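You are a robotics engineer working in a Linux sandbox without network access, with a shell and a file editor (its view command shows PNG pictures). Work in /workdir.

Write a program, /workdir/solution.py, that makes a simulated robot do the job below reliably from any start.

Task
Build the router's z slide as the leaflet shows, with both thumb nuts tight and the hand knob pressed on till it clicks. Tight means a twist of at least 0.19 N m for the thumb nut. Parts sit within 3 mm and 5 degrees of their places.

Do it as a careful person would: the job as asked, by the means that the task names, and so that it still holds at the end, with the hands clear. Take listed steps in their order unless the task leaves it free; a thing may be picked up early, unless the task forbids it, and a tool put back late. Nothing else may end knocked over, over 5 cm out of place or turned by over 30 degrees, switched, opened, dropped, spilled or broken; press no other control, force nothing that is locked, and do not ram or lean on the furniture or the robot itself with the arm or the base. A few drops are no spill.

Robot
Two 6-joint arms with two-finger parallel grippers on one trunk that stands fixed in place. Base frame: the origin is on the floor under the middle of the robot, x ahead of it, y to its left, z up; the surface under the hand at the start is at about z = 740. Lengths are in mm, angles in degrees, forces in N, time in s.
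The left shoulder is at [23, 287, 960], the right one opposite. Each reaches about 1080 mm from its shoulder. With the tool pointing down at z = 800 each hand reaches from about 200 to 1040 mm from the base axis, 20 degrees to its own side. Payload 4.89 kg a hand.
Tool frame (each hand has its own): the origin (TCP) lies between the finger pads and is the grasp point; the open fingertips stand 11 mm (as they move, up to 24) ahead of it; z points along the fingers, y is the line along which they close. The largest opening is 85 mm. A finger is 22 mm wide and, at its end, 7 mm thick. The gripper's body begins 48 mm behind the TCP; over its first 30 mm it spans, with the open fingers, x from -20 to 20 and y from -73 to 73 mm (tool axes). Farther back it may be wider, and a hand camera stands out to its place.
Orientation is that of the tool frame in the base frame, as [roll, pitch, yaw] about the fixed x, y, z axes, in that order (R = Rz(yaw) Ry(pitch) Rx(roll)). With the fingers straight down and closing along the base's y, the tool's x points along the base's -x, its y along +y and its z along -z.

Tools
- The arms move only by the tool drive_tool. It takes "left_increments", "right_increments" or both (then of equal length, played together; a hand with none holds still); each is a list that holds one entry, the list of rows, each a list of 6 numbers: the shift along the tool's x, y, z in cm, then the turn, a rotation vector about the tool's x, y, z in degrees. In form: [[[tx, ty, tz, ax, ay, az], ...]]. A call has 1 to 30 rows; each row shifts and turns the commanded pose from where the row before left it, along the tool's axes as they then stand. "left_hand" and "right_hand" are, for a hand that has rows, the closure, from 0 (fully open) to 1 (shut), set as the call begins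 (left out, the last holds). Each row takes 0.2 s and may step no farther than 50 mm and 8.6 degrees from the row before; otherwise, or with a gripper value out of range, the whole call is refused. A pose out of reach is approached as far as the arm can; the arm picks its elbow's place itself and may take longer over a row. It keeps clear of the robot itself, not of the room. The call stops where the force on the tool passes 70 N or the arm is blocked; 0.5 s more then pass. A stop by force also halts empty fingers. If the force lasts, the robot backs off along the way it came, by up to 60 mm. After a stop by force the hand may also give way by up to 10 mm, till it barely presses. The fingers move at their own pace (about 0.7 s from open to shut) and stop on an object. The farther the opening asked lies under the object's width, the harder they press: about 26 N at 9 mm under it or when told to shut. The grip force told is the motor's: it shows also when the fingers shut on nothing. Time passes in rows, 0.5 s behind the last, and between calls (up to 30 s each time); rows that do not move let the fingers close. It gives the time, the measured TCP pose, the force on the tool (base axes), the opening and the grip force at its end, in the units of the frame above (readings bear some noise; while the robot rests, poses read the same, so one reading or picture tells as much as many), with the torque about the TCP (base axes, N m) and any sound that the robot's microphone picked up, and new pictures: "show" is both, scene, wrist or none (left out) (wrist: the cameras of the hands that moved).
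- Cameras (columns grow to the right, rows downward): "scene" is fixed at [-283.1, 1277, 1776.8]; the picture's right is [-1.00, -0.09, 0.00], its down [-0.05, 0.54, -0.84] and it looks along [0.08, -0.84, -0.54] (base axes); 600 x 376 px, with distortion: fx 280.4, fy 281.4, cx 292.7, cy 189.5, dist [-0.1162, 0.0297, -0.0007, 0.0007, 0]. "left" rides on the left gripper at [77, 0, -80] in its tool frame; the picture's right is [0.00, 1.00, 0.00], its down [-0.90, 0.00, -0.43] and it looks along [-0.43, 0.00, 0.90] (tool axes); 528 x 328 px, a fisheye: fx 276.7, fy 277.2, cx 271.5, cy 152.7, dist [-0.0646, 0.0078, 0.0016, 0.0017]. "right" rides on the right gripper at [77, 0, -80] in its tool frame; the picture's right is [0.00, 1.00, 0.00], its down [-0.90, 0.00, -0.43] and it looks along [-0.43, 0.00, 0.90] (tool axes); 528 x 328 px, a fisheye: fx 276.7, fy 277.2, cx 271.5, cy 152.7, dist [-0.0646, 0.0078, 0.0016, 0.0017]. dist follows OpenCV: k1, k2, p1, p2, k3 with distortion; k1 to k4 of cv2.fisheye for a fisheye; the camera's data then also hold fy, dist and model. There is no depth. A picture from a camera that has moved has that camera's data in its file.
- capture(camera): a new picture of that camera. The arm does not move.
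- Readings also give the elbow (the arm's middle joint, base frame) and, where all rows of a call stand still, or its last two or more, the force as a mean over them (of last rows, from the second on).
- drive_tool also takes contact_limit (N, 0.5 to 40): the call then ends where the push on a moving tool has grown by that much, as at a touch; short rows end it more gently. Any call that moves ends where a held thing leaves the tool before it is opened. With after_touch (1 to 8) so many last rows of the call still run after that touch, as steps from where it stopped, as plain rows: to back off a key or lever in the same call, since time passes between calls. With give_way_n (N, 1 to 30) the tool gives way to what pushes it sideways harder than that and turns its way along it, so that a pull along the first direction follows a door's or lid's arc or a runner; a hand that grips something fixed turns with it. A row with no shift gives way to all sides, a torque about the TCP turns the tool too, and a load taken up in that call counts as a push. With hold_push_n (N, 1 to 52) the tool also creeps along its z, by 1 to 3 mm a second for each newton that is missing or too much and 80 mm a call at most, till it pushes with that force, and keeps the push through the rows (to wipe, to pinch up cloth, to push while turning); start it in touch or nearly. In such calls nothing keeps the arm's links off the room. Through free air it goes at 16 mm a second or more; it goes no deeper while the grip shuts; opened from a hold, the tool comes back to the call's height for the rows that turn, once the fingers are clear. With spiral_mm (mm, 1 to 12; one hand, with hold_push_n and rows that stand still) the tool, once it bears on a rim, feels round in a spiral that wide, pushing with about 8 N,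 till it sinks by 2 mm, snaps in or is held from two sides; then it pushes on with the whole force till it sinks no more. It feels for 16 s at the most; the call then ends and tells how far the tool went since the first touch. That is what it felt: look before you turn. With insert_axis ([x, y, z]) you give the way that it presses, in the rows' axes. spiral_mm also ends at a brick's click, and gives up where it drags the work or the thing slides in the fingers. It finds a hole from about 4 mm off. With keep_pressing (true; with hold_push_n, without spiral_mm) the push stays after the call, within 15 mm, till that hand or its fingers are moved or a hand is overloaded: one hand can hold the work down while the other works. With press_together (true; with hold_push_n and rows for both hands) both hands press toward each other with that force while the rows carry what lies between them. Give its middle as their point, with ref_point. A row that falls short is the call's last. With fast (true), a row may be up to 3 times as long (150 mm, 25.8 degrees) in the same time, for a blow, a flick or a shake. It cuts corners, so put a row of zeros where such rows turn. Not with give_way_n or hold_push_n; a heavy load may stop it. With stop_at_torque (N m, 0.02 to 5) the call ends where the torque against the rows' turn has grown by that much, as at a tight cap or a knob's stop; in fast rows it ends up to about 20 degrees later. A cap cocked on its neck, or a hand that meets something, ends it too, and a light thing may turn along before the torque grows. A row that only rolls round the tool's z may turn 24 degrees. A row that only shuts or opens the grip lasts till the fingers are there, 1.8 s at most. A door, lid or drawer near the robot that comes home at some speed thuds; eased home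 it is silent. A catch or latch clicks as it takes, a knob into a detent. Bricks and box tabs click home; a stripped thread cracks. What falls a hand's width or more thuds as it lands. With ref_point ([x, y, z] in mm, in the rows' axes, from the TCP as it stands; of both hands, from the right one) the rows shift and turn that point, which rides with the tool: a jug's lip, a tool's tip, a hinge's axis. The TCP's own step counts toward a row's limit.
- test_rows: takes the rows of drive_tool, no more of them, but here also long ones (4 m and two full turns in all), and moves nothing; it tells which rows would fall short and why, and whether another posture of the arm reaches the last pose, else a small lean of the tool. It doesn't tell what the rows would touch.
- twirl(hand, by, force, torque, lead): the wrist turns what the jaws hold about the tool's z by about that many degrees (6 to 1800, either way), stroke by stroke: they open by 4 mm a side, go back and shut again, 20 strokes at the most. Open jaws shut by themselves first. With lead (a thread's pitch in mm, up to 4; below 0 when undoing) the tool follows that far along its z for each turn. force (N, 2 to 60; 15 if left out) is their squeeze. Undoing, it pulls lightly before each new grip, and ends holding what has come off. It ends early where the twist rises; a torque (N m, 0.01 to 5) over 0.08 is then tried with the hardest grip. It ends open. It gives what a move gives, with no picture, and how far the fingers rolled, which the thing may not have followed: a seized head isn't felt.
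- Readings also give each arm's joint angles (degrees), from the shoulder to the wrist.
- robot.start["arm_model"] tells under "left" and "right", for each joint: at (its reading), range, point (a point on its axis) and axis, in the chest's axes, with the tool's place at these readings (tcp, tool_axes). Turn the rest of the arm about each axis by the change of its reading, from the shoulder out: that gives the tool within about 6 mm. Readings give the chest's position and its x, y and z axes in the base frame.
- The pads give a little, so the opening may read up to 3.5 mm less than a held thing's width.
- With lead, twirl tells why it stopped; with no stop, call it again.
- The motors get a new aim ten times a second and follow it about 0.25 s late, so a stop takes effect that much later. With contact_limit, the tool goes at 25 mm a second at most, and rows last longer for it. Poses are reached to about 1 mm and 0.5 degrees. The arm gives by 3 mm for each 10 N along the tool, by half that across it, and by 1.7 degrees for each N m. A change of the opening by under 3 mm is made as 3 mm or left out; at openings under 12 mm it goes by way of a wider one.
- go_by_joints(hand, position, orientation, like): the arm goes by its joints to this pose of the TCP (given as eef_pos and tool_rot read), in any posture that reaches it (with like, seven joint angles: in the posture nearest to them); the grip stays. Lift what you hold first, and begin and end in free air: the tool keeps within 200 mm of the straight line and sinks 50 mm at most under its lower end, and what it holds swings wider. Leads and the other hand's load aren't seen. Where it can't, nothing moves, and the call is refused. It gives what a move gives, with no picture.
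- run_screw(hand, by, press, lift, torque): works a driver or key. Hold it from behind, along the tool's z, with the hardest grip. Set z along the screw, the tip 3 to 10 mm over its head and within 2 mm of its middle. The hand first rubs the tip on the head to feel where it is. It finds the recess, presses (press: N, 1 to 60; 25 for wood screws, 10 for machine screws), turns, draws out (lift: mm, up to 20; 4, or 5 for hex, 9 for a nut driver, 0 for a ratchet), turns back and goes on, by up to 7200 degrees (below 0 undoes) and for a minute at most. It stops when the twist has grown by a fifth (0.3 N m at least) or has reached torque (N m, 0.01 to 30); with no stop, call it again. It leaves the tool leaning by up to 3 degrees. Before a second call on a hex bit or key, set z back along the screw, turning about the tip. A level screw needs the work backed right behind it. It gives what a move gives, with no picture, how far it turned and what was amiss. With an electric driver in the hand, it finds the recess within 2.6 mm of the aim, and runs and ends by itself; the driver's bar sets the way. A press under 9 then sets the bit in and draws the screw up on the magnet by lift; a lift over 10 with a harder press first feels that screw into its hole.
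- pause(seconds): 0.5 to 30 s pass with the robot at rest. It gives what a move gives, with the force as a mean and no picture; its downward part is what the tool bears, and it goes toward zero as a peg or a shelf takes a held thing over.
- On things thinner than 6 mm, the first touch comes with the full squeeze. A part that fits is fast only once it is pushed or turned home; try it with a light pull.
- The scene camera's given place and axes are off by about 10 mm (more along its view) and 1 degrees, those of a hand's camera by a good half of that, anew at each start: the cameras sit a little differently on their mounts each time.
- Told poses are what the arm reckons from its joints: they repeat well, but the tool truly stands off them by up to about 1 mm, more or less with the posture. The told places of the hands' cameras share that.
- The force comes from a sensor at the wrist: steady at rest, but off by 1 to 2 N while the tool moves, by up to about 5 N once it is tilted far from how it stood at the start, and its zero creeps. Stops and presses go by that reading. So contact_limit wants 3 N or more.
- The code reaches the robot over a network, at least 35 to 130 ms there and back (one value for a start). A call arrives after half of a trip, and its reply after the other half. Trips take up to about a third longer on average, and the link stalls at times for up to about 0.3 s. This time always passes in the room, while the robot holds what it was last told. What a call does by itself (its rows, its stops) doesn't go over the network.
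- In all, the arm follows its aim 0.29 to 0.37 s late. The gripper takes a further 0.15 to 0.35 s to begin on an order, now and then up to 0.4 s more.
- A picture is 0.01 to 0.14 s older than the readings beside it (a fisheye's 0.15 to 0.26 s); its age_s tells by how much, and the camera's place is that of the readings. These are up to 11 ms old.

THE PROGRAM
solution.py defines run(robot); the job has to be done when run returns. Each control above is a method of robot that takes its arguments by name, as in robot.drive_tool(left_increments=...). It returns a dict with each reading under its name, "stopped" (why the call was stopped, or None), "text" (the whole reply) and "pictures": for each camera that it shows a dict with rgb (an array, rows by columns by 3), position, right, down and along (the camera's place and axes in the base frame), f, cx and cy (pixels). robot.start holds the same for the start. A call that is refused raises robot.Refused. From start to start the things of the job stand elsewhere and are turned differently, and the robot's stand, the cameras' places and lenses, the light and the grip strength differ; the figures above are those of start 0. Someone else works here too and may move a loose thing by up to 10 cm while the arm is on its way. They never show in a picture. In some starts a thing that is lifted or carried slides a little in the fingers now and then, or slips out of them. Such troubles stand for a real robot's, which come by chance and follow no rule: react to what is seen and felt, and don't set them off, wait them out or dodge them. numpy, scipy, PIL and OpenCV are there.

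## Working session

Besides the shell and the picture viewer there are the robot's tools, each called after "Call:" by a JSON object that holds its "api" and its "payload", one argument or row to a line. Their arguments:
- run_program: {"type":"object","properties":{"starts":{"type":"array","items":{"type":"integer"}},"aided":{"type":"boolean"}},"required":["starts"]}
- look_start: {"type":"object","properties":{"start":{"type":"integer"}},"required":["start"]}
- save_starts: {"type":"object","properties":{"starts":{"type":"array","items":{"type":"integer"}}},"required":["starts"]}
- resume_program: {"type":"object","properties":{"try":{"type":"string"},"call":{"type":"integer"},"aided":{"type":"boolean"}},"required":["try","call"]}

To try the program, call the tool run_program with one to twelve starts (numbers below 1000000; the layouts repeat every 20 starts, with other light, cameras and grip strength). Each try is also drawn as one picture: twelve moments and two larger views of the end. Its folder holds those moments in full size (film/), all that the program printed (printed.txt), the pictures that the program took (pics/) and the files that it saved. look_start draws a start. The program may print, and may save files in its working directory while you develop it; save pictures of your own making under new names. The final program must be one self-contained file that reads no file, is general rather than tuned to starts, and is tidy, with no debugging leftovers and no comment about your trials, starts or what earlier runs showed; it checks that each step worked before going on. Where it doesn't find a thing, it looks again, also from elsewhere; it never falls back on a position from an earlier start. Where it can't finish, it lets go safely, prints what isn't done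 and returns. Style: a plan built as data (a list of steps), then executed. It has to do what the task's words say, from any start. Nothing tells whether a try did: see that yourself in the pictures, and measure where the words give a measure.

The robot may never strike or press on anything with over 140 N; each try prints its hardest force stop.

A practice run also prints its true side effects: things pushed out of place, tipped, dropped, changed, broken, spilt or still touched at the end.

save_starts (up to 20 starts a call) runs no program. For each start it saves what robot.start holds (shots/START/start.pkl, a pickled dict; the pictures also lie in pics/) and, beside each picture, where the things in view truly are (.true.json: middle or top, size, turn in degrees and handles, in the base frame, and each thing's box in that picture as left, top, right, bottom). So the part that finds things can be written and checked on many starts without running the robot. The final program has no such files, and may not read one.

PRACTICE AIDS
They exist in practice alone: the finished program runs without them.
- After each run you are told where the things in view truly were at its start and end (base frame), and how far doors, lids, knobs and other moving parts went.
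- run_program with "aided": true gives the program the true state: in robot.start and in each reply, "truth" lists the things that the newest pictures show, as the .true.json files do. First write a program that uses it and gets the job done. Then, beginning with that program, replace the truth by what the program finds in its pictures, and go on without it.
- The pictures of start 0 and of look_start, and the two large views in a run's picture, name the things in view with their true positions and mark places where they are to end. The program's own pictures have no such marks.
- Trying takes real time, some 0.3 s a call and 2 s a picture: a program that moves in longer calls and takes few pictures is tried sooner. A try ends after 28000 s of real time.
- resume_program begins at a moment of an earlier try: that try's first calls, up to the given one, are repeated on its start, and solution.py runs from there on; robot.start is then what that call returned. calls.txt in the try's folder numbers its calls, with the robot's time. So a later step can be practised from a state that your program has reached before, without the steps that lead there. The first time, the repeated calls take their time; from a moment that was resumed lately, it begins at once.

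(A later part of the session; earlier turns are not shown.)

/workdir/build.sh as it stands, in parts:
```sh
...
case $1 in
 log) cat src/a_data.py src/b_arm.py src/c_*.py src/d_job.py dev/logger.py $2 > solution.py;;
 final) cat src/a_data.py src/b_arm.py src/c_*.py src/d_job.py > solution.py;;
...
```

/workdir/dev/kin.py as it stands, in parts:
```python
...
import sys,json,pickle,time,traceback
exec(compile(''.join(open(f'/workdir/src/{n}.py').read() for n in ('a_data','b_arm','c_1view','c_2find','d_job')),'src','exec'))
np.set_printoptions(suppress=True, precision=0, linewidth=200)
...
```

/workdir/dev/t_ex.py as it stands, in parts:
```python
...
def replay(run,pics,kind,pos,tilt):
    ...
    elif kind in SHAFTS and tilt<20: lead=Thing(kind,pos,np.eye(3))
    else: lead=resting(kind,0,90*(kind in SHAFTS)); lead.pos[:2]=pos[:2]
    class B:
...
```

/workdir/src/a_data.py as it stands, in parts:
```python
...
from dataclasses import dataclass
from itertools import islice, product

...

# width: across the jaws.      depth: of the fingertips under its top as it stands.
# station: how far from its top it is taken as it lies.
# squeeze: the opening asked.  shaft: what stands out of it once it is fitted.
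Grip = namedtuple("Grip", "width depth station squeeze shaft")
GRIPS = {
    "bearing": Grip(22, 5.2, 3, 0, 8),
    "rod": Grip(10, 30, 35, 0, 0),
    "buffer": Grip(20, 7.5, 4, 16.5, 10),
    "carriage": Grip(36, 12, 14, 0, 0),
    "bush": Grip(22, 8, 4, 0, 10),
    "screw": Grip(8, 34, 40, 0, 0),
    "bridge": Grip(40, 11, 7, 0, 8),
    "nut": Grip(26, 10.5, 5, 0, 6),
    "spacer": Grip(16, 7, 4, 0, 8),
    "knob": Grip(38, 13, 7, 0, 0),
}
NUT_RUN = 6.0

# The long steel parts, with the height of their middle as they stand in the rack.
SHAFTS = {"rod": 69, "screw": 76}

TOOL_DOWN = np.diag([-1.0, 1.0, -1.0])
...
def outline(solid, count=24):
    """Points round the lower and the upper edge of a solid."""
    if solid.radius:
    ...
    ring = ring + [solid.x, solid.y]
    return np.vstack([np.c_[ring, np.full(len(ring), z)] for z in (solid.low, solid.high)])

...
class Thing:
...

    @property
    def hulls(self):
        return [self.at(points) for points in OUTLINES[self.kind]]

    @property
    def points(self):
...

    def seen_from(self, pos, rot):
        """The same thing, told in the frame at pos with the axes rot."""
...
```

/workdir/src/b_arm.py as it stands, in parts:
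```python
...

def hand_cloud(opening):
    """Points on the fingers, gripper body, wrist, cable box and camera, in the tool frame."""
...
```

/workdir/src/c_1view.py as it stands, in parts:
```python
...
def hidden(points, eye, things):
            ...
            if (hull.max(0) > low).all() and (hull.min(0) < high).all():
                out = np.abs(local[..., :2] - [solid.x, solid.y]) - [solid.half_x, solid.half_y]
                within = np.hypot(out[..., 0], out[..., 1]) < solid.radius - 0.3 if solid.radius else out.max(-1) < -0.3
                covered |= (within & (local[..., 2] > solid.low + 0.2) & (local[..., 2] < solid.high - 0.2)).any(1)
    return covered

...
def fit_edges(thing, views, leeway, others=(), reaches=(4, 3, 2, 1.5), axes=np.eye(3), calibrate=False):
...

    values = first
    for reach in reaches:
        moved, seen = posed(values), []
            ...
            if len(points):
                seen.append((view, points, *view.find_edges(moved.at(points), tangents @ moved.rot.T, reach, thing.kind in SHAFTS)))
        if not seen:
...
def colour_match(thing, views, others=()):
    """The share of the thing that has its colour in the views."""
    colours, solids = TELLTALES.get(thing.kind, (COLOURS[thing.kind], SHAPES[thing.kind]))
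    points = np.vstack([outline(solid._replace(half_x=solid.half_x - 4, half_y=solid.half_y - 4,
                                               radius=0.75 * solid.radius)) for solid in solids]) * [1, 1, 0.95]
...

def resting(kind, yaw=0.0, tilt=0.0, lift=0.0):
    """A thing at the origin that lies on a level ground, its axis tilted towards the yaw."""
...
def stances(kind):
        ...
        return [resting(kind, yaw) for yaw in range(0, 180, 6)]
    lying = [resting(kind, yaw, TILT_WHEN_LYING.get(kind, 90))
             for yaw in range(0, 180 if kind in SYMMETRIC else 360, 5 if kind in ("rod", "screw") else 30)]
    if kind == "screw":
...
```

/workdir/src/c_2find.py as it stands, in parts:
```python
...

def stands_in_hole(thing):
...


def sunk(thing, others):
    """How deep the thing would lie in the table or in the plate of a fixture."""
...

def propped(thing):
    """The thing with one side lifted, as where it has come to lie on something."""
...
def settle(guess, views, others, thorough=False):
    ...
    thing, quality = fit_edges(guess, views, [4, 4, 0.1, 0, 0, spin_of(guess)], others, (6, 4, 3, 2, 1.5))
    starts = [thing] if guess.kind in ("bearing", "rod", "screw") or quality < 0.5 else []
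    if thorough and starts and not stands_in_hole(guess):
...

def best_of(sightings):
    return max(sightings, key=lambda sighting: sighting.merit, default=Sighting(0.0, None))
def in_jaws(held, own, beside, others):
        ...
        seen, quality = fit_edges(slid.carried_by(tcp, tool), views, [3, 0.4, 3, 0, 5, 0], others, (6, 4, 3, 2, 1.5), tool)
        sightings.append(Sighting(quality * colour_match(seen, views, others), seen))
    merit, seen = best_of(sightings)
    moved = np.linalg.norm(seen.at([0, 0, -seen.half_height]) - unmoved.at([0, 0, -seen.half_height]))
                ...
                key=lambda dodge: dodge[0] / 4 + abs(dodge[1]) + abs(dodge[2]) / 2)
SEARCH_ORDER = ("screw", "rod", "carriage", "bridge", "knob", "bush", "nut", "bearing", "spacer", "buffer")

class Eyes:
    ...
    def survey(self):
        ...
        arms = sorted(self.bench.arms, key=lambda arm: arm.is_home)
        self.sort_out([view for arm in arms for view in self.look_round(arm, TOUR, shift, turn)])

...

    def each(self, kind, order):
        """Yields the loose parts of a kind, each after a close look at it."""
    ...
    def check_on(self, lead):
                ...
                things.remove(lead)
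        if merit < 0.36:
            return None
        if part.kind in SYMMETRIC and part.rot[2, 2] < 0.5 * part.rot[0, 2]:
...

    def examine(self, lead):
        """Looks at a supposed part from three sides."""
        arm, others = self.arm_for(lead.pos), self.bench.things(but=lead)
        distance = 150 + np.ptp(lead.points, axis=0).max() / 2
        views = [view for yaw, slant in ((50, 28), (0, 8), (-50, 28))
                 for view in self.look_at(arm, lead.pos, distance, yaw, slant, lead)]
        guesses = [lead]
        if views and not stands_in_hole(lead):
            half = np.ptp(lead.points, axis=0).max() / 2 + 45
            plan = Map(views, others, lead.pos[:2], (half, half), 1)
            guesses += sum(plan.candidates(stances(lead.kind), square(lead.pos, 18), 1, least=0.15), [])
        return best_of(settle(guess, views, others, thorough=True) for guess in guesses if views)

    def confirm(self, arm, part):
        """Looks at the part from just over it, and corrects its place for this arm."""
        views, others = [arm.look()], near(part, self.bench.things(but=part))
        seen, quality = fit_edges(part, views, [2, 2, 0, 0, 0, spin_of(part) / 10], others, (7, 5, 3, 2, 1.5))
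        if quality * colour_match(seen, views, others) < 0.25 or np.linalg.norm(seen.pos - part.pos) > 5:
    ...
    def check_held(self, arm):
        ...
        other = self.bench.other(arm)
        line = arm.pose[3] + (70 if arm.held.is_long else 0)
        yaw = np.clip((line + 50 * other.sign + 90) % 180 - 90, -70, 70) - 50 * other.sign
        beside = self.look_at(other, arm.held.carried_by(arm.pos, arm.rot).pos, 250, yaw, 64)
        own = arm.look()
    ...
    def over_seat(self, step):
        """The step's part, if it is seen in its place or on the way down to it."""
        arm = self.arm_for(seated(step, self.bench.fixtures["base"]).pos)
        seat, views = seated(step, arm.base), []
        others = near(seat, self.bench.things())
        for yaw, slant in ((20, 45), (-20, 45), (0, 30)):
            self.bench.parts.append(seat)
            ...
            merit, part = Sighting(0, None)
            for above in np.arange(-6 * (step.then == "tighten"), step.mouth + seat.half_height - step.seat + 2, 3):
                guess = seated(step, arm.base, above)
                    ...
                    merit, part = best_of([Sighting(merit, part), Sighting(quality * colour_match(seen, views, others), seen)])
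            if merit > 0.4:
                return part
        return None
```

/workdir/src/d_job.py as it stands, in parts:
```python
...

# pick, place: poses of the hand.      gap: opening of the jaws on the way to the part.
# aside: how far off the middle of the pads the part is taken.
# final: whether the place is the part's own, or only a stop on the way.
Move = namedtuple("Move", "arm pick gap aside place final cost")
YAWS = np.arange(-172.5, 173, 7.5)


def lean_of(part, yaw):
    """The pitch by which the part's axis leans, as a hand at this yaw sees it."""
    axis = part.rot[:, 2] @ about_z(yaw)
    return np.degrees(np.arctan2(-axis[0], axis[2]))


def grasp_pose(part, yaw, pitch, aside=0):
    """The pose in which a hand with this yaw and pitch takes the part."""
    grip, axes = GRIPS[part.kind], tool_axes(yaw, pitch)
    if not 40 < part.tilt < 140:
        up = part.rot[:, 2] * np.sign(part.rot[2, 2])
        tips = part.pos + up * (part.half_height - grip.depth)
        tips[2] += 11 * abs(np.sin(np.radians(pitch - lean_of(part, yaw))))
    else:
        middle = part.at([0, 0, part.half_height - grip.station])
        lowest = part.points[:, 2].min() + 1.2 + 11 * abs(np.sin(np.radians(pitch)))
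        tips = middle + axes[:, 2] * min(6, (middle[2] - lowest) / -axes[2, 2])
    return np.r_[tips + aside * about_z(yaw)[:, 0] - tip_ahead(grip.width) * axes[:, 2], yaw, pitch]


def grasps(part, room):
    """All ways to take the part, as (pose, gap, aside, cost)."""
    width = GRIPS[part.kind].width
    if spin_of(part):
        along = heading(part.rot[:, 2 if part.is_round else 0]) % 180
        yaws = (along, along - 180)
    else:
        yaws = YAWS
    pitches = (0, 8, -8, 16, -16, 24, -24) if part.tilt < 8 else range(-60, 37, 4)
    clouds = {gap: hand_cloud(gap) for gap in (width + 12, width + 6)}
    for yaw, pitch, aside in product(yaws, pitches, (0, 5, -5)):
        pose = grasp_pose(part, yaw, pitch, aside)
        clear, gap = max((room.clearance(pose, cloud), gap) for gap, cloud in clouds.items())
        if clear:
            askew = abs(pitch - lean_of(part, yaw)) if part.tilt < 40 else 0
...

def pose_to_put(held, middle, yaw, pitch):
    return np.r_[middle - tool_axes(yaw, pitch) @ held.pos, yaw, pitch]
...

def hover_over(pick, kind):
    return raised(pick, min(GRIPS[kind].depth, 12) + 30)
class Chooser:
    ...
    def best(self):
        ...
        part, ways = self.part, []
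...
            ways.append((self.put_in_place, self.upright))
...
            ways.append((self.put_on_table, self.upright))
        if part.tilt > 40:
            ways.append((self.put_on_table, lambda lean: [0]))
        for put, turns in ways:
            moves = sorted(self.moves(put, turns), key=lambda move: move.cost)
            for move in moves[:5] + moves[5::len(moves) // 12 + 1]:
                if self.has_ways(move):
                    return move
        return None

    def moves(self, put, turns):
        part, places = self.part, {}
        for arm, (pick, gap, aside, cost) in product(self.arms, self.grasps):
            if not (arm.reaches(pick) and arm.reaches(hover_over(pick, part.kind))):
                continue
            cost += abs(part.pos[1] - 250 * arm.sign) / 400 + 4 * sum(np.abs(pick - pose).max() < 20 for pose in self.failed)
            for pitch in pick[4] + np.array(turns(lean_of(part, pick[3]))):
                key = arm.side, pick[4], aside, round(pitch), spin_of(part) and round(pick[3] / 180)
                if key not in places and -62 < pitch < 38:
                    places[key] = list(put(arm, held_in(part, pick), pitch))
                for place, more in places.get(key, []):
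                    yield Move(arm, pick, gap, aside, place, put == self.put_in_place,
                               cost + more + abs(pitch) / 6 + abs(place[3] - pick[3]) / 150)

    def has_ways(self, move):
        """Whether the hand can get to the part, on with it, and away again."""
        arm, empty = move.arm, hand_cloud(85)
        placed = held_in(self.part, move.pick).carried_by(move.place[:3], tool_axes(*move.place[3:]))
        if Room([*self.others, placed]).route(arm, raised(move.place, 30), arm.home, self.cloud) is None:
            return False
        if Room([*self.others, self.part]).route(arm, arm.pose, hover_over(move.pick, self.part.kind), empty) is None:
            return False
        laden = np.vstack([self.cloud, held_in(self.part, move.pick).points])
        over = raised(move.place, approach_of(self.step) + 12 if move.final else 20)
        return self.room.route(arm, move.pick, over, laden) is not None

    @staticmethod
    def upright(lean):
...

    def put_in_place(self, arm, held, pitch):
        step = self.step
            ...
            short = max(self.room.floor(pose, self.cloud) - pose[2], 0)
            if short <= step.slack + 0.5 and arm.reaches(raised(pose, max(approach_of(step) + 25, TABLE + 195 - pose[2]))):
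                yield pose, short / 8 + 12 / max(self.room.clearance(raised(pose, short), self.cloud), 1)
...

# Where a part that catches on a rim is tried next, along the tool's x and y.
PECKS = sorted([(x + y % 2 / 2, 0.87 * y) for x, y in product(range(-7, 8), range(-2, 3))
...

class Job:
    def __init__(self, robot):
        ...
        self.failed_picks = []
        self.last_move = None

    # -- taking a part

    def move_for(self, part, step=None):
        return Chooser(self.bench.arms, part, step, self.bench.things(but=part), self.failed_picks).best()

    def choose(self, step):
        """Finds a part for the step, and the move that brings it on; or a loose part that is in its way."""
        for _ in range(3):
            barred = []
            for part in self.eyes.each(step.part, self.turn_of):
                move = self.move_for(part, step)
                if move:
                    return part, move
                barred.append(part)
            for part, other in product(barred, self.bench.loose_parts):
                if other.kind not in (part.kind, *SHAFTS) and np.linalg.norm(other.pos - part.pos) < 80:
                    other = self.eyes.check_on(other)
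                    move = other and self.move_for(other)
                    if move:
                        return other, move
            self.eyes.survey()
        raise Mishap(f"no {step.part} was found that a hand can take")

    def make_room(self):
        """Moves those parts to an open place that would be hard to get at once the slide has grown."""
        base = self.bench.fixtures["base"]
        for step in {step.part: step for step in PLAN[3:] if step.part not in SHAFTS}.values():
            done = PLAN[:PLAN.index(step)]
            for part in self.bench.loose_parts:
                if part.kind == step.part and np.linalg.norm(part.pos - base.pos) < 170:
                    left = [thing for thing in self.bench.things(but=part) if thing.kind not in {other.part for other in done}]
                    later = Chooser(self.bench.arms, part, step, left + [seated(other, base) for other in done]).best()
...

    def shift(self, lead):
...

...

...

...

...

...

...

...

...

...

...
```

```bash
cd /workdir && python3 - <<'E'
def sub(f,a,b,c=1):
    s=open(f).read(); assert s.count(a)>=1,(f,a); open(f,'w').write(s.replace(a,b) if c==0 else s.replace(a,b,c))
sub('src/a_data.py','"""Points round the lower and the upper edge of a solid."""','"""Points round a solid: at its lower and upper edge and, if it is tall, between them."""')
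sub('src/a_data.py','''    return np.vstack([np.c_[ring, np.full(len(ring), z)] for z in (solid.low, solid.high)])''',
'''    levels = np.linspace(solid.low, solid.high, 2 if solid.high - solid.low < 100 else 7)
    return np.vstack([np.c_[ring, np.full(len(ring), z)] for z in levels])


def depth_in(solid, points):
    """How deep the points lie in the solid; below 0 where they lie outside it."""
    within = [solid.half_x, solid.half_y] - np.abs(points[..., :2] - [solid.x, solid.y])
    within = solid.radius - np.hypot(within[..., 0], within[..., 1]) if solid.radius else within.min(-1)
    return np.minimum(within, np.minimum(points[..., 2] - solid.low, solid.high - points[..., 2]))''')
sub('src/c_1view.py','''                out = np.abs(local[..., :2] - [solid.x, solid.y]) - [solid.half_x, solid.half_y]
                within = np.hypot(out[..., 0], out[..., 1]) < solid.radius - 0.3 if solid.radius else out.max(-1) < -0.3
                covered |= (within & (local[..., 2] > solid.low + 0.2) & (local[..., 2] < solid.high - 0.2)).any(1)
''','''                covered |= (depth_in(solid, local) > 0.25).any(1)
''')
sub('src/c_1view.py','5 if kind in ("rod", "screw") else 30','5 if kind in SHAFTS else 30')
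f='src/c_2find.py'
s=open(f).read()
a=s.index('def sunk('); b=s.index('def propped(')
s=s[:a]+'''def plausibility(thing, others):
    """1, or less as the thing would lie deep in the table or in another. An upright one may stand in a hole."""
    depth = TABLE - thing.points[:, 2].min()
    for other in others:
        if thing.tilt > 20 or other.kind in FIXTURES and thing.kind not in SHAFTS:
            solids = SHAPES[other.kind][:1 if thing.tilt <= 20 or other.kind == "board" else None]
            local = (thing.points - other.pos) @ other.rot
            depth = max(depth, *(depth_in(solid, local).max() for solid in solids if other.kind != "leaflet"), 0)
    return 1 - 0.1 * np.clip(depth - 1.5, 0, 4)


'''+s[b:]
a=s.index('    starts = [thing] if guess.kind in'); b=s.index('def best_of(')
s=s[:a]+'''    quality *= plausibility(thing, others)
    starts = [thing] if guess.kind in ("bearing", *SHAFTS) or quality < 0.5 else []
    if thorough and starts and not stands_in_hole(guess):
        starts += propped(thing)
    to_beat = quality + 0.06
    for start in starts:
        leeway = [3, 3, 0.1 if stands_in_hole(guess) else 3, 8, 8, spin_of(guess)]
        leaning, better = fit_edges(start, views, leeway, others, (4, 3, 2, 2, 1.5, 1.5))
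        better *= plausibility(leaning, others)
        if better > to_beat:
            thing, quality, to_beat = leaning, better, better
    return Sighting(quality * colour_match(thing, views, others), thing)


'''+s[b:]
open(f,'w').write(s)
sub('dev/t_ex.py','lead.pos[:2]=pos[:2]','lead.pos+=np.r_[pos[:2],TABLE]')
E
cd dev; export OMP_NUM_THREADS=1; (python3 t_ex.py 020_start0 020_start1 020_start8 020_start3 > /tmp/a 2>&1 &  python3 t_ex.py 020_start10 020_start2 019_start4 019_start7 > /tmp/b 2>&1; wait); cat /tmp/a /tmp/b | tr -s ' ' | cut -c1-120
```

```text
0/0 90 rod 0.65->0.22 [845. 158. 810.] T0/0 [-0.1 -1.6 1.3] 
0/0 124 rod 0.71->0.22 [846. 269. 809.] T1/0 [ 1.3 -1.5 -0.3] 
0/0 313 rod 0.39->0.57 [723. -7. 751.] T86/98 [-0.2 -1.1 -2.1] WRONG
0/0 464 rod 0.13->0.41 [727. -8. 743.] T87/98 [ 3.8 -1.9 -9.5] WRONG
0/0 732 rod 0.44->0.78 [723. -8. 755.] T82/98 [-0.5 -2.2 2.3] WRONG
0/1 107 rod 0.61->0.24 [643. 159. 810.] T0/0 [-2.2 -0.7 1. ] 
0/1 139 rod 0.64->0.21 [644. 269. 808.] T1/0 [-0.9 -0.8 -1.2] 
0/1 340 screw 0.46->0.38 [642. 214. 817.] T1/0 [-2.5 -0.5 0.9] 
0/3 90 rod 0.65->0.23 [844. 208. 810.] T0/0 [-0.6 -2. 1.1] 
0/3 122 rod 0.64->0.28 [845. 318. 808.] T1/0 [-0.3 -1.9 -0.9] 
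0/3 320 screw 0.39->0.29 [844. 263. 816.] T1/0 [-0.8 -1.8 0.4] 
76 exams 11 listed 1.0 s each
0/10 157 rod 0.62->0.23 [894. 258. 810.] T0/0 [-0.7 -1.8 0.9] 
0/10 193 rod 0.71->0.24 [894. 368. 810.] T0/0 [-0.8 -1.7 1.5] 
0/10 230 rod 0.42->0.39 [845. 132. 824.] T0/0 [-0.4 -1.6 6.8] WRONG
0/10 267 rod 0.30->0.34 [844. 132. 824.] T0/0 [-0.7 -2.2 7. ] WRONG
0/10 432 rod 0.34->0.31 [844. 132. 825.] T0/0 [-0.5 -2. 8. ] WRONG
0/10 614 rod 0.39->0.31 [844. 132. 824.] T0/0 [-0.7 -2.1 6.9] WRONG
0/10 682 rod 0.32->0.53 [1002. 95. 745.] T90/90 [-0.1 -6.2 -0. ] WRONG
0/10 789 rod 0.37->0.48 [1002. 94. 745.] T90/90 [-0.4 -6.5 -0. ] WRONG
0/10 853 rod 0.33->0.44 [627. -25. 754.] T90/0 [-218.4 -91.1 -62.7] WRONG
0/10 859 rod 0.29->0.35 [662. -25. 754.] T90/0 [-182.9 -91.2 -63. ] WRONG
0/10 915 rod 0.27->0.61 [1002. 98. 745.] T90/90 [ 0.2 -3.3 0. ] WRONG
0/10 924 rod 0.13->0.61 [1003. 97. 745.] T90/90 [ 0.7 -3.6 0. ] WRONG
0/2 87 rod 0.69->0.27 [743. 160. 810.] T0/0 [-1.6 -0.5 1.4] 
0/2 119 rod 0.64->0.19 [744. 269. 807.] T0/0 [-1.1 -1. -1.8] 
9/4 89 rod 0.56->0.23 [696. 309. 808.] T1/0 [ 1.3 -0.9 -0.8] 
9/4 122 rod 0.58->0.25 [696. 419. 809.] T1/0 [ 0.9 -1.1 -0.3] 
9/7 90 rod 0.57->0.22 [746. 262. 809.] T0/0 [1.1 1.6 0. ] 
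9/7 123 rod 0.59->0.22 [747. 371. 809.] T1/0 [ 1.7 1.1 -0.3] 
107 exams 18 listed 0.7 s each
```

```bash
cd /workdir && python3 - <<'E'
def sub(f,a,b,c=1):
    s=open(f).read(); assert s.count(a)>=1,(f,a); open(f,'w').write(s.replace(a,b) if c==0 else s.replace(a,b,c))
f='src/c_1view.py'
sub(f,'reach, thing.kind in SHAFTS)))','reach, gleams)))')
sub(f,'''    values = first
    for reach in reaches:''','''    values, gleams = first, thing.kind in SHAFTS and not thing.is_standing_shaft
    for reach in reaches:''')
sub(f,'''    points = np.vstack([outline(solid._replace(half_x''','''    if thing.kind == "rod" and thing.is_standing_shaft:
        colours |= WOOD
    points = np.vstack([outline(solid._replace(half_x''')
sub(f,'"""The share of the thing that has its colour in the views."""','"""The share of the thing that has its colour in the views. A standing rod mirrors the wood under it."""')
sub('src/a_data.py','''    def seen_from(''','''    @property
    def is_standing_shaft(self):
        return self.kind in SHAFTS and self.tilt < 20

    def seen_from(''')
f='src/c_2find.py'
sub(f,'''def stands_in_hole(thing):
    return thing.kind in SHAFTS and thing.tilt < 20


''','')
s=open(f).read(); import re
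open(f,'w').write(re.sub(r'stands_in_hole\((\w+)\)',r'\1.is_standing_shaft',s))
E
cd dev; export OMP_NUM_THREADS=1; (K="rod screw" python3 t_ex.py 020_start0 020_start1 020_start8 020_start3 > /tmp/a 2>&1 &  K="rod screw" python3 t_ex.py 020_start10 020_start2 019_start4 019_start7 > /tmp/b 2>&1; wait); cat /tmp/a /tmp/b | tr -s ' ' | cut -c1-120; cat t_parts.py
```

```text
0/0 313 rod 0.39->0.57 [723. -7. 751.] T86/98 [-0.2 -1.1 -2.1] WRONG
0/0 448 rod 0.22->0.26 [846. 213. 808.] T0/0 [ 51.2 247.4 -8.7] WRONG
0/0 464 rod 0.13->0.41 [727. -8. 743.] T87/98 [ 3.8 -1.9 -9.5] WRONG
0/0 732 rod 0.44->0.78 [723. -8. 755.] T82/98 [-0.5 -2.2 2.3] WRONG
0/1 340 screw 0.46->0.39 [643. 215. 817.] T1/0 [-2. -0.4 0.9] 
0/3 320 screw 0.39->0.35 [845. 263. 816.] T1/0 [-0.3 -1.9 0.4] 
40 exams 6 listed 1.0 s each
0/10 230 rod 0.42->0.48 [844. 132. 824.] T0/0 [-0.5 -1.5 6.8] WRONG
0/10 267 rod 0.30->0.47 [845. 132. 824.] T0/0 [-0.4 -2. 7. ] WRONG
0/10 383 rod 0.28->0.23 [894. 314. 809.] T0/0 [ 48.5 180.2 -8.3] WRONG
0/10 432 rod 0.34->0.48 [845. 132. 825.] T0/0 [-0.4 -1.9 8. ] WRONG
0/10 561 rod 0.30->0.24 [892. 312. 810.] T2/0 [ 46.5 178.1 -6.8] WRONG
0/10 614 rod 0.39->0.48 [844. 132. 824.] T0/0 [-0.5 -1.8 6.9] WRONG
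0/10 682 rod 0.32->0.53 [1002. 95. 745.] T90/90 [-0.1 -6.2 -0. ] WRONG
0/10 720 rod 0.27->0.26 [896. 317. 812.] T3/90 [-106. 215.7 66.5] WRONG
0/10 789 rod 0.37->0.48 [1002. 94. 745.] T90/90 [-0.4 -6.5 -0. ] WRONG
0/10 853 rod 0.33->0.44 [627. -25. 754.] T90/0 [-218.4 -91.1 -62.7] WRONG
0/10 859 rod 0.29->0.35 [662. -25. 754.] T90/0 [-182.9 -91.2 -63. ] WRONG
0/10 870 rod 0.26->0.25 [894. 315. 812.] T0/90 [-107.5 213.7 66.5] WRONG
0/10 915 rod 0.27->0.61 [1002. 98. 745.] T90/90 [ 0.2 -3.3 0. ] WRONG
0/10 924 rod 0.13->0.61 [1003. 97. 745.] T90/90 [ 0.7 -3.6 0. ] WRONG
69 exams 14 listed 0.5 s each
exec(open('/workdir/dev/off.py').read())
from collections import Counter
N=Counter(s.part for s in PLAN)
for run in RUNS[int(sys.argv[1])::2]:
    V,base,T,true=survey_views(run); known=fixtures_of(V,base); t0=time.time()
    m=Map(V,known,base.pos[:2]+[20,20],(310,460),2); o=[]; table=m.table_top()
    for k in ('screw','rod','carriage','bridge','knob','bush','nut','bearing','spacer','buffer'):
        C=[[in_rack(k,known[2],y)] for y in RACK_HOLES] if k in HEIGHT_IN_RACK else []
        C+=list(m.candidates(stances(k),table,N[k]+1))
        F=sorted([max((settle(g,V,known) for g in c),key=lambda x:x[0]) for c in C],key=lambda x:-x[0])
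        o.append(k[:4]+' '+' '.join(f"{s:.2f}"[1:]+('' if np.linalg.norm(nearest(T,t)[1])>12 else f"({np.linalg.norm(nearest(T,t)[1]):.0f}{'' if abs(t.tilt-nearest(T,t)[0]['tilt'])<4 else ' T%d/%d'%(t.tilt,nearest(T,t)[0]['tilt'])})") for s,t in F[:N[k]+1]))
        for s,t in F[:N[k]]: known.append(t); m.explain(t)
    print(run[9:],'|'.join(o),round(time.time()-t0,1))
```

```bash
cd /workdir && python3 - <<'E'
def sub(f,a,b,c=1):
    s=open(f).read(); assert s.count(a)>=1,(f,a); open(f,'w').write(s.replace(a,b) if c==0 else s.replace(a,b,c))
def between(f,a,b,new):
    s=open(f).read(); i=s.index(a); j=s.index(b,i); open(f,'w').write(s[:i]+new+s[j:])
f='src/a_data.py'
between(f,'# width: across the jaws.','NUT_RUN','''# width: across the jaws.      depth: of the fingertips under its top as it stands.
# station: how far from its top it is taken as it lies.
# shaft: what stands out of it once it is fitted.
Grip = namedtuple("Grip", "width depth station shaft")
GRIPS = {
    "bearing": Grip(22, 5.2, 3, 8),
    "rod": Grip(10, 30, 35, 0),
    "buffer": Grip(20, 7.5, 4, 10),
    "carriage": Grip(36, 12, 14, 0),
    "bush": Grip(22, 8, 4, 10),
    "screw": Grip(8, 34, 40, 0),
    "bridge": Grip(40, 11, 7, 8),
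    "nut": Grip(26, 10.5, 5, 6),
    "spacer": Grip(16, 7, 4, 8),
    "knob": Grip(38, 13, 7, 0),
}
# How far from its station a long part may also be taken as it lies.
OTHER_STATIONS = {"rod": (-15, 15, 30, 52, 67), "screw": (-15, 15, 30, 82), "carriage": (-20, 20), "bridge": (-40, -20, 20, 40)}
# By how much the jaws squeeze a soft part. On the others they are told to shut.
SQUEEZE = {"buffer": 3.5}
''')

f='src/d_job.py'
between(f,'# pick, place: poses of the hand.','def pose_to_put','''# aside: how far off the middle of the pads the part is taken.
# width: of the part between the pads.      gap: opening of the jaws on the way to it.
Grasp = namedtuple("Grasp", "pose aside width gap cost")
# final: whether the place is the part's own, or only a stop on the way.
Move = namedtuple("Move", "arm grasp place final cost")
YAWS = np.arange(-172.5, 173, 7.5)


def lean_of(part, yaw):
    """The pitch by which the part's axis leans, as a hand at this yaw sees it."""
    axis = part.rot[:, 2] @ about_z(yaw)
    return np.degrees(np.arctan2(-axis[0], axis[2]))


def across_faces(part, yaw=0):
    """Whether jaws at this yaw close along the part's axis."""
    return abs(part.rot[:, 2] @ about_z(yaw)[:, 1]) > 0.7


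def yaws_for(part):
    """The yaws at which the pads lie flat on the part."""
    if not spin_of(part):
        return YAWS
    if part.is_round:
        lines = heading(part.rot[:, 2]) + np.array([0, 90] if 65 < part.tilt < 115 and not part.is_long else [0])
    else:
        lines = [heading(part.rot[:, 1 if abs(part.rot[2, 1]) < 0.7 else 2]) + 90]
    return [line % 180 - back for line in lines for back in (0, 180)]


def grasp_pose(part, yaw, pitch, aside=0):
    """The pose in which a hand with this yaw and pitch takes the part."""
    grip, axes, ahead = GRIPS[part.kind], tool_axes(yaw, pitch), about_z(yaw)[:, 0]
    if part.tilt < 40:
        tips = part.at([0, 0, part.half_height - grip.depth]) + aside * ahead
        tips[2] += 11 * abs(np.sin(np.radians(pitch - lean_of(part, yaw))))
    else:
        middle, beyond = part.pos + aside * (ahead if part.is_round else part.rot[:, 0]), 3
        if part.is_round and part.tilt < 140 and not across_faces(part, yaw):
            middle, beyond = part.at([0, 0, part.half_height - grip.station - aside]), 6
        lowest = part.points[:, 2].min() + 1.2 + 11 * abs(np.sin(np.radians(pitch)))
        tips = middle + axes[:, 2] * min(beyond, (middle[2] - lowest) / -axes[2, 2])
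    return np.r_[tips - tip_ahead(grip.width) * axes[:, 2], yaw, pitch]


def held_in(part, pose):
    """The part in the tool frame, once the jaws have shut on it at the pose."""
    held = part.seen_from(pose[:3], tool_axes(*pose[3:]))
    held.pos[1] = 0
    if not across_faces(held):
        square_up = np.cross(held.rot[:, 2], [0, 1, 0]) * -held.rot[1, 2]
        held.rot = Rotation.from_rotvec(square_up).as_matrix() @ held.rot
    return held


def pinch(held):
    """The width of a held part between the pads, and the length over which they bear on it."""
    width = GRIPS[held.kind].width
    if held.points[:, 2].min() < -44:
        return width, 0
    if across_faces(held) or not held.is_round:
        return 2 * held.half_height if across_faces(held) else width, 10
    for solid in sorted(SHAPES[held.kind], key=lambda solid: -solid.radius):
        x, _, z = held.at(np.arange(solid.low + 0.1, solid.high, 0.2)[:, None] * [0, 0, 1]).T
        length = 0.2 * ((np.abs(x) < 10) & (z < tip_ahead(width))).sum()
        if length:
            return 2 * solid.radius, length
    return width, 0


def grasps(part, room):
    """All ways to take the part."""
    pitches = (0, 8, -8, 16, -16, 24, -24) if part.tilt < 8 else range(-60, 37, 4)
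    asides = {aside: 0.8 * abs(aside) for aside in (0, 4, -4, 7, -7)}
    if part.is_long and part.tilt > 40:
        asides = {aside: 0.15 * abs(aside) for aside in (0, *OTHER_STATIONS[part.kind])}
    for yaw, pitch, aside in product(yaws_for(part), pitches, asides):
        pose = grasp_pose(part, yaw, pitch, aside)
        width, bite = pinch(held_in(part, pose))
        if bite >= 3:
            clear, gap = max((room.clearance(pose, hand_cloud(gap)), gap) for gap in (width + 12, width + 6))
            if clear:
                yield Grasp(pose, aside, width, gap, 12 / clear + 40 / bite + asides[aside] + abs(yaw) / 120 + (gap < width + 12))


''')
between(f,'        if self.step and (part.tilt < 40','    def put_in_place','''        if self.step and (part.tilt < 40 or part.kind in SHAFTS):
            ways.append((self.put_in_place, self.upright))
        if part.kind not in SHAFTS:
            ways.append((self.put_on_table, self.upright))
        if part.tilt > 40:
            ways.append((self.put_on_table, lambda yaw: [0]))
        for put, turns in ways:
            moves = sorted(self.moves(put, turns), key=lambda move: move.cost)
            for move in moves[:5] + moves[5::len(moves) // 12 + 1]:
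                if self.has_ways(move):
                    return move
        return None

    def moves(self, put, turns):
        part, places = self.part, {}
        for arm, grasp in product(self.arms, self.grasps):
            pick = grasp.pose
            if not (arm.reaches(pick) and arm.reaches(hover_over(pick, part.kind))):
                continue
            cost = grasp.cost + abs(part.pos[1] - 250 * arm.sign) / 400
            cost += 4 * sum(np.abs(pick - pose).max() < 20 for pose in self.failed)
            for pitch in pick[4] + np.array(turns(pick[3])):
                key = arm.side, pick[4], grasp.aside, round(pitch), spin_of(part) and round(pick[3])
                if key not in places and -62 < pitch < 38:
                    places[key] = list(put(arm, held_in(part, pick), pitch))
                for place, more in places.get(key, []):
                    yield Move(arm, grasp, place, put == self.put_in_place,
                               cost + more + abs(pitch) / 6 + abs(place[3] - pick[3]) / 150)

    def has_ways(self, move):
        """Whether the hand can get to the part, on with it, and away again."""
        arm, pick, held = move.arm, move.grasp.pose, held_in(self.part, move.grasp.pose)
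        placed = held.carried_by(move.place[:3], tool_axes(*move.place[3:]))
        if Room([*self.others, placed]).route(arm, raised(move.place, 30), arm.home, self.cloud) is None:
            return False
        if Room([*self.others, self.part]).route(arm, arm.pose, hover_over(pick, held.kind), hand_cloud(85)) is None:
            return False
        over = raised(move.place, hover_of(self.step) if move.final else 20)
        return self.room.route(arm, pick, over, np.vstack([self.cloud, held.points])) is not None

    def upright(self, yaw):
        """The changes of pitch that stand the part up, or else turn it so that the next move can."""
        if across_faces(self.part, yaw):
            return [] if self.part.is_round else [90, -90]
        lean = lean_of(self.part, yaw)
        return [-lean] if abs(lean) < 135 else [90, -90]

''')
sub(f,'''def hover_over(pick, kind):''','''def hover_of(step):
    """How far over its seat the part is held while it is looked at."""
    return approach_of(step) + (25 if step.part in SHAFTS else 14)


def hover_over(pick, kind):''')
between(f,'# Where a part that catches on a rim','class Job:','')
between(f,'    def take(self, part, move):','    def set_down(','''    def take(self, part, move):
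        arm, grasp = move.arm, move.grasp
        self.bench.travel(arm, hover_over(grasp.pose, part.kind), grasp.gap)
        self.eyes.confirm(arm, part)
        yaw, pitch = grasp.pose[3:]
        yaw += min(((other - yaw + 90) % 180 - 90 for other in yaws_for(part)), key=abs)
        pick = grasp_pose(part, yaw, pitch, grasp.aside)
        self.grasp = grasp._replace(pose=pick)
        self.failed_picks.append(pick)
        arm.move(raised(hover_over(pick, part.kind), -8))
        if not arm.feel_down(pick[2], limit=7, step=4) and arm.pose[2] > pick[2] + 1.5:
            raise Mishap(f"the fingers met something on the way down to the {part.kind}")
        held = held_in(part, np.r_[arm.pose[:2], arm.pos[2], pick[3:]])
        arm.set_opening(grasp.width - SQUEEZE.get(part.kind, grasp.width))
        arm.held = held
        self.bench.parts.remove(part)
        self.check_hold(arm)
        self.failed_picks.pop()

    def holds(self, arm):
        width = self.grasp.width
        return width - SQUEEZE.get(arm.held.kind, 0.14 * width + 0.5) + 0.5 < arm.opening < width + 1.5

    def check_hold(self, arm):
        if not self.holds(arm):
            raise Mishap(f"the jaws do not hold the {arm.held.kind}")

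    def let_go(self, arm):
        """Opens the jaws a little. Returns the part as it was held."""
        part, arm.held = arm.held.carried_by(arm.pos, arm.rot), None
        arm.set_opening(max(self.grasp.width, arm.opening) + 7)
        return part

''')
sub(f,'        self.last_move = None\n','        self.grasp = None\n')
sub(f,'self.set_down(arm, self.last_move.pick)','self.set_down(arm, self.grasp.pose)')
sub(f,'''            self.bench.travel(arm, raised(pose_to_put(arm.held, seat, yaw, pitch), approach + 14))
''','''            expected = pose_to_put(arm.held, seat, yaw, pitch)
            self.bench.travel(arm, raised(expected, hover_of(step)))
''')
sub(f,'''            if self.work_in(arm, max(goal[2] - 3, floor), goal[2] + step.slack + 1) or arm.pose[2] < goal[2] + approach - 8:
''','''            enough = min(goal[2], expected[2] + 5) + step.slack + 1
            if self.work_in(arm, max(goal[2] - 20, floor), enough) or arm.pose[2] < goal[2] + approach - 8:
''')
sub(f,'''            if "torque asked" in text or "hold nothing" in text:''','''            if "torque asked" in text or "nothing" in text:''')
between(f,'    def do(self, step):','    def run(self):','''    def do(self, step):
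        """Does one step. After a mishap it looks at how things stand, and goes on from there."""
        sits_wrong = False
        for attempt in range(10):
            arm = None
            try:
                arm = attempt and self.resume(step, sits_wrong) or self.bring(step)
                self.bench.parts.append(self.finish(arm, step))
                return
            except Mishap as mishap:
                print(f"{step.name}: {mishap}")
                sits_wrong = arm is not None and not sits_wrong
                self.free_hands()
        raise Mishap("too many tries")

    def finish(self, arm, step):
        """Does what follows once the part is set on, and checks that it is in its place. Returns the part."""
        part = seated(step, arm.base)
        if step.then != "let slide":
            if abs(arm.pose[4]) > 10:
                arm = self.reach_for(step, part)
            {"tamp": self.tamp, "tighten": self.tighten, "click": self.click}[step.then](arm, part)
        seen = self.eyes.over_seat(step)
        if seen is None or abs(seen.pos[2] - part.pos[2]) > 3:
            raise Mishap(f"the {step.part} is not seen in its place")
        part.fitted = True
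        return part

    def resume(self, step, sits_wrong):
        """Returns an arm at the step's part if that is in its place; else it takes stock of the loose parts."""
        part = self.eyes.over_seat(step)
        if part is None:
            self.eyes.survey()
        elif part.pos[2] - TABLE - step.seat < (-2 if sits_wrong and step.then == "tighten" else 2.5):
            return self.reach_for(step, part)
        else:
            self.bench.parts = [other for other in self.bench.parts if other.fitted or other.kind != part.kind] + [part]
        return None

    def free_hands(self):
        """Puts what is still held back where it came from, and takes the hands away."""
        for arm in self.bench.arms:
            if arm.held and self.holds(arm):
                try:
                    self.set_down(arm, self.grasp.pose)
                except Mishap as mishap:
                    print(f"Putting back: {mishap}")
            if arm.held:
                self.let_go(arm)
            try:
                self.bench.park(arm)
            except Mishap as mishap:
                print(f"The {arm.side} hand is not clear: {mishap}.")

''')
between(f,'''        for arm in self.bench.arms:
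            try:
                self.bench.park(arm)
            except Mishap as mishap:
                print(f"The {arm.side} hand is not clear: {mishap}.")
        if not todo:''','        if not todo:','        self.free_hands()\n')
sub('src/b_arm.py','def hand_cloud(opening):','@lru_cache(maxsize=64)\ndef hand_cloud(opening):')
sub('src/a_data.py','from itertools','from functools import lru_cache\nfrom itertools')
E
sed -n '/def run(self)/,$p' src/d_job.py
```

```text
    def run(self):
        todo = list(PLAN)
        try:
            self.eyes.get_bearings(self.robot.start["pictures"])
            self.make_room()
            while todo:
                self.do(todo[0])
                todo.pop(0)
        except Mishap as mishap:
            print(f"Stopped: {mishap}. Not done: {', '.join(step.name for step in todo)}.")
        self.free_hands()
        if not todo:
            print("The z slide is built.")


def run(robot):
    Job(robot).run()
```

```bash
cd /workdir && cat > dev/ed.py <<'E'
def sub(f,a,b,c=1):
    f='/workdir/src/'+f+'.py' if '.' not in f else f
    s=open(f).read(); assert s.count(a)>=1,(f,a); open(f,'w').write(s.replace(a,b) if c==0 else s.replace(a,b,c))
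def between(f,a,b,new):
    f='/workdir/src/'+f+'.py' if '.' not in f else f
    s=open(f).read(); i=s.index(a); j=s.index(b,i); open(f,'w').write(s[:i]+new+s[j:])
E
PYTHONPATH=dev python3 - <<'E'
from ed import *
f='d_job'
between(f,'        sits_wrong = False','    def finish(','''        misfits = 0
        for attempt in range(10):
            arm = None
            try:
                if attempt:
                    arm = self.resume(step, take_off=misfits in (2, 4, 6))
                arm = arm or self.bring(step)
                self.bench.parts.append(self.finish(arm, step))
                return
            except Mishap as mishap:
                print(f"{step.name}: {mishap}")
                misfits += arm is not None
                self.free_hands()
        raise Mishap("too many tries")

''')
between(f,'    def resume(','    def free_hands(','''    def resume(self, step, take_off):
        """Returns an arm at the step's part if that is to stay in its place; else it takes stock of the loose parts."""
        part = self.eyes.over_seat(step)
        if part is None:
            self.eyes.survey()
            return None
        proud = part.pos[2] - TABLE - step.seat
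        if proud < 2.5 and not take_off or proud < -2 and step.then == "tighten":
            return self.reach_for(step, part)
        self.bench.parts = [other for other in self.bench.parts if other.fitted or other.kind != part.kind] + [part]
        return None

''')
between(f,'    def choose(self, step):','    def make_room(','''    def choose(self, step):
        """Finds a part for the step, and the move that brings it on; or a loose part that is in its way."""
        for _ in range(4):
            barred = []
            for part in self.eyes.each(step.part, self.turn_of):
                move = self.move_for(part, step)
                if move:
                    return part, move
                barred.append(part)
            for part, other in product(barred, self.bench.loose_parts):
                if other is not part and gap_between(part, other) < 60 and self.move_for(part, step, without=other):
                    other = self.eyes.check_on(other)
                    move = other and self.move_for(other)
                    if move:
                        return other, move
            for part in barred[:1]:
                self.shove(part)
            self.eyes.survey()
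        raise Mishap(f"no {step.part} was found that a hand can take")

    def shove(self, part):
        """Pushes a part that no hand can take to where it has more room."""
        room = Room(self.bench.things(but=part))
        for _, start, end in sorted(shoves(part, room), key=lambda shove: shove[0]):
            for arm in sorted(self.bench.arms, key=lambda arm: abs(start[1] - 250 * arm.sign)):
                if all(arm.reaches(raised(pose, by)) for pose in (start, end) for by in (0, 40)):
                    if self.bench.way(arm, raised(start, 40), 0) is not None:
                        self.bench.travel(arm, raised(start, 40), 0)
                        if arm.feel_down(start[2], step=4):
                            arm.move(end, step=5, free=False, contact_limit=8)
                        arm.rise(40)
                        return

''')
sub(f,'''    def move_for(self, part, step=None):
        return Chooser(self.bench.arms, part, step, self.bench.things(but=part), self.failed_picks).best()
''','''    def move_for(self, part, step=None, without=None):
        others = [thing for thing in self.bench.things(but=part) if thing is not without]
        return Chooser(self.bench.arms, part, step, others, self.failed_picks).best()
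''')
sub(f,'''def pose_to_put(''','''def shoves(part, room):
    """All ways to push the part with the shut fingertips, as (cost, first pose, last pose)."""
    core, hand = 0.6 * (part.points - part.pos) @ TOOL_DOWN, hand_cloud(0)
    middle, lowest = np.r_[part.pos, 0, 0], part.points[:, 2].min()
    for course in heading(part.rot[:, 2 if part.is_round else 0]) + np.arange(0, 360, 22.5):
        ahead, across = np.c_[about_z(course)[:, :2].T, np.zeros((2, 2))]
        behind = middle + ahead * ((part.points - part.pos) @ ahead[:3]).min()
        for length in range(10, 160, 10):
            if room.floor(middle + length * ahead, core, 1) > middle[2] + 2:
                break
            if length < 30 or room.floor(middle + length * ahead, core, 14) > middle[2] + 2:
                continue
            for turn, pitch, aside in product((90, -90, 0, 180), (0, 20, -20), (0, 5, -5, 9, -9)):
                yaw, back = (course + turn + 180) % 360 - 180, 10 if turn % 180 else 15
                start = np.r_[(behind - back * ahead + aside * across)[:2], lowest + 2, yaw, pitch]
                start[:3] -= tip_ahead(0) * tool_axes(yaw, pitch)[:, 2]
                height = max(room.floor(start + way * ahead, hand) for way in range(0, length + 6, 5))
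                if height < start[2] + part.pos[2] - lowest + 11 * abs(np.sin(np.radians(pitch))):
                    start[2] = max(start[2], height)
                    yield length / 10 + abs(aside) + abs(pitch) / 5 + abs(yaw) / 60, start, start + (length + 4) * ahead
            break


def gap_between(thing, other):
    return np.linalg.norm(thing.points[::3, None] - other.points[::3], axis=2).min()


def pose_to_put(''')
sub(f,'max(approach_of(step) + 25, TABLE','max(hover_of(step) + 10, TABLE')

f='c_2find'
between(f,'        self.sort_out([view for arm in arms','    def each(','''        views = [view for arm in arms for view in self.look_round(arm, TOUR, shift, turn)]
        if not views:
            raise Mishap("no hand can get to look over the table")
        self.sort_out(views)

    def sort_out(self, views):
        """Renews the list of loose parts from the views: first where parts were or belong, then anywhere."""
        bench = self.bench
        former = [part for part in bench.loose_parts if not part.is_standing_shaft]
        former += [in_rack(kind, bench.fixtures["rack"], y) for kind, y in product(SHAFTS, RACK_HOLES)]
        bench.parts, self.doubtful = [part for part in bench.parts if part.fitted], []
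        plan = Map(views, bench.things(), bench.fixtures["base"].at([20, 0, 0])[:2], (320, 450), 2)
        if self.table is None:
            self.table = plan.table_top()
        for kind in filter(self.missing, SEARCH_ORDER):
            self.take_stock(plan, [[part] for part in former if part.kind == kind])
        for kind in filter(self.missing, SEARCH_ORDER):
            self.take_stock(plan, plan.candidates(stances(kind), self.table, self.missing(kind) + 2))

    def missing(self, kind):
        return sum(step.part == kind for step in PLAN) - sum(part.kind == kind for part in self.bench.parts)

    def take_stock(self, plan, places):
        """Lists the parts that the map's views show at the places, each of which is a list of guesses."""
        sightings = [best_of(settle(guess, plan.views, self.bench.things()) for guess in guesses) for guesses in places]
        for merit, part in sorted(sightings, key=lambda sighting: -sighting.merit):
            if merit > 0.12 and self.is_new(part):
                if merit > 0.3 and self.missing(part.kind):
                    self.bench.parts.append(part)
                    plan.explain(part)
                else:
                    self.doubtful.append(part)

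    def is_new(self, part):
        return all(np.linalg.norm(part.pos - other.pos) > 12 for other in self.bench.parts)

''')
sub(f,'''        if merit < 0.36:
            return None''','''        if merit < (0.3 if lead.kind in SHAFTS else 0.36) or not self.is_new(part):
            return None''')
sub(f,'SEARCH_ORDER = ("screw", "rod", "carriage", "bridge", "knob",','SEARCH_ORDER = ("screw", "carriage", "bridge", "rod", "knob",')
between(f,'    def examine(self, lead):','    def confirm(','''    def examine(self, lead):
        """Looks at a supposed part from three sides, and from more if it lies or is not clear."""
        arm, others = self.arm_for(lead.pos), self.bench.things(but=lead)
        distance, half = np.ptp(lead.points, axis=0).max() / 2 + [150, 45]
        views, sighting = [], Sighting(0.0, None)
        for sides in (((50, 28), (0, 8), (-50, 28)), ((0, 45), (0, -12))):
            views += [view for yaw, slant in sides for view in self.look_at(arm, lead.pos, distance, yaw, slant, lead)]
            guesses = [lead]
            if views and not lead.is_standing_shaft:
                plan = Map(views, others, lead.pos[:2], (half, half), 1)
                guesses += sum(plan.candidates(stances(lead.kind), square(lead.pos, half - 32), 1, least=0.15), [])
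            sighting = best_of(settle(guess, views, others, thorough=True) for guess in guesses if views)
            if sighting.merit < 0.1 or lead.is_standing_shaft or sighting.merit > 0.45 and sighting.thing.tilt < 40:
                break
        return sighting

''')
sub(f,'np.ptp(lead.points, axis=0).max() / 2 + [150, 45]','np.ptp(lead.points, axis=0).max() / 2 + np.array([150, 45])')
sub(f,'square(lead.pos, half - 32)','square(lead.pos, 30 if lead.is_long else 18)')
between(f,'        line = arm.pose[3] + (70','        beside = self.look_at','''        lines = (arm.pose[3] + turn for turn in ((70, -70) if arm.held.is_long else (0,)))
        yaw = np.clip(min(((line + 55 * other.sign + 90) % 180 - 90 for line in lines), key=abs), -55, 55) - 55 * other.sign
''')
sub(f,'''        sightings.append(Sighting(quality * colour_match(seen, views, others), seen))
    merit, seen''','''        likelihood = 1 - 0.01 * np.linalg.norm(seen.pos - part.pos)
        sightings.append(Sighting(likelihood * quality * colour_match(seen, views, others), seen))
    merit, seen''')
between(f,'''            if merit > 0.4:
                return part''','        return None\n','''            if merit > 0.4 and part.pos[2] > seat.pos[2] + lowest - 2:
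                return seat if step.part == "rod" and part.pos[2] < seat.pos[2] + 10 else part
''')
sub(f,'''        others = near(seat, self.bench.things())
        for yaw''','''        others, lowest = near(seat, self.bench.things()), -NUT_RUN * (step.then == "tighten")
        for yaw''')
sub(f,'np.arange(-6 * (step.then == "tighten"), ','np.arange(lowest, ')
sub(f,'''if it is seen in its place or on the way down to it."""''','''if it is seen in its place or on the way down to it. A rod's height shows only roughly."""''')

f='c_1view'
between(f,'def resting(','    lying = [','''def resting(kind, yaw=0.0, tilt=0.0, roll=0.0, lift=0.0):
    """A thing at the origin that lies on a level ground, its axis tilted towards the yaw."""
    thing = Thing(kind, np.zeros(3), Rotation.from_euler("xyz", [roll, tilt, yaw], degrees=True).as_matrix())
    thing.pos[2] = lift - thing.points[:, 2].min()
    return thing


def stances(kind):
    """The ways in which a loose part can lie."""
    if kind in ("carriage", "bridge"):
        turns = [(0, 0), (0, 90), (90, 0)] + [(180, 0), (0, -90), (-90, 0)] * (kind not in SYMMETRIC)
        return [resting(kind, yaw, tilt, roll) for tilt, roll in turns for yaw in range(0, 180, 12 if tilt % 180 else 6)]
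''')
E
grep -n 'resting(' src/*.py dev/kin*.py | cut -c1-170
```

```text
src/c_1view.py:387:def resting(kind, yaw=0.0, tilt=0.0, roll=0.0, lift=0.0):
src/c_1view.py:398:        return [resting(kind, yaw, tilt, roll) for tilt, roll in turns for yaw in range(0, 180, 12 if tilt % 180 else 6)]
src/c_1view.py:399:    lying = [resting(kind, yaw, TILT_WHEN_LYING.get(kind, 90))
src/c_1view.py:404:        return [resting(kind, lift=lift) for lift in (0, 4, 8)] + lying
src/c_1view.py:405:    return [resting(kind)] + [resting(kind, 0, 180)] * (kind not in SYMMETRIC) + lying
src/c_2find.py:183:                score, fixtures[kind] = plan.best([resting(kind, yaw) for yaw in yaws], within)
src/c_2find.py:198:            _, base = plan.best([resting("base", heading(base.rot[:, 0]) + yaw) for yaw in range(-10, 11, 2)], square(base.pos, 40))
dev/kin.py:41:                t=resting(kind); t.pos+=b+[-200+45*len(P)%130,330,0]; P.append(t)
dev/kin2.py:14:            t=resting(kind,rng.uniform(0,360),180 if kind in('bush','nut','knob') and rng.random()<.5 else TILT_WHEN_LYING.get(kind,90))
```

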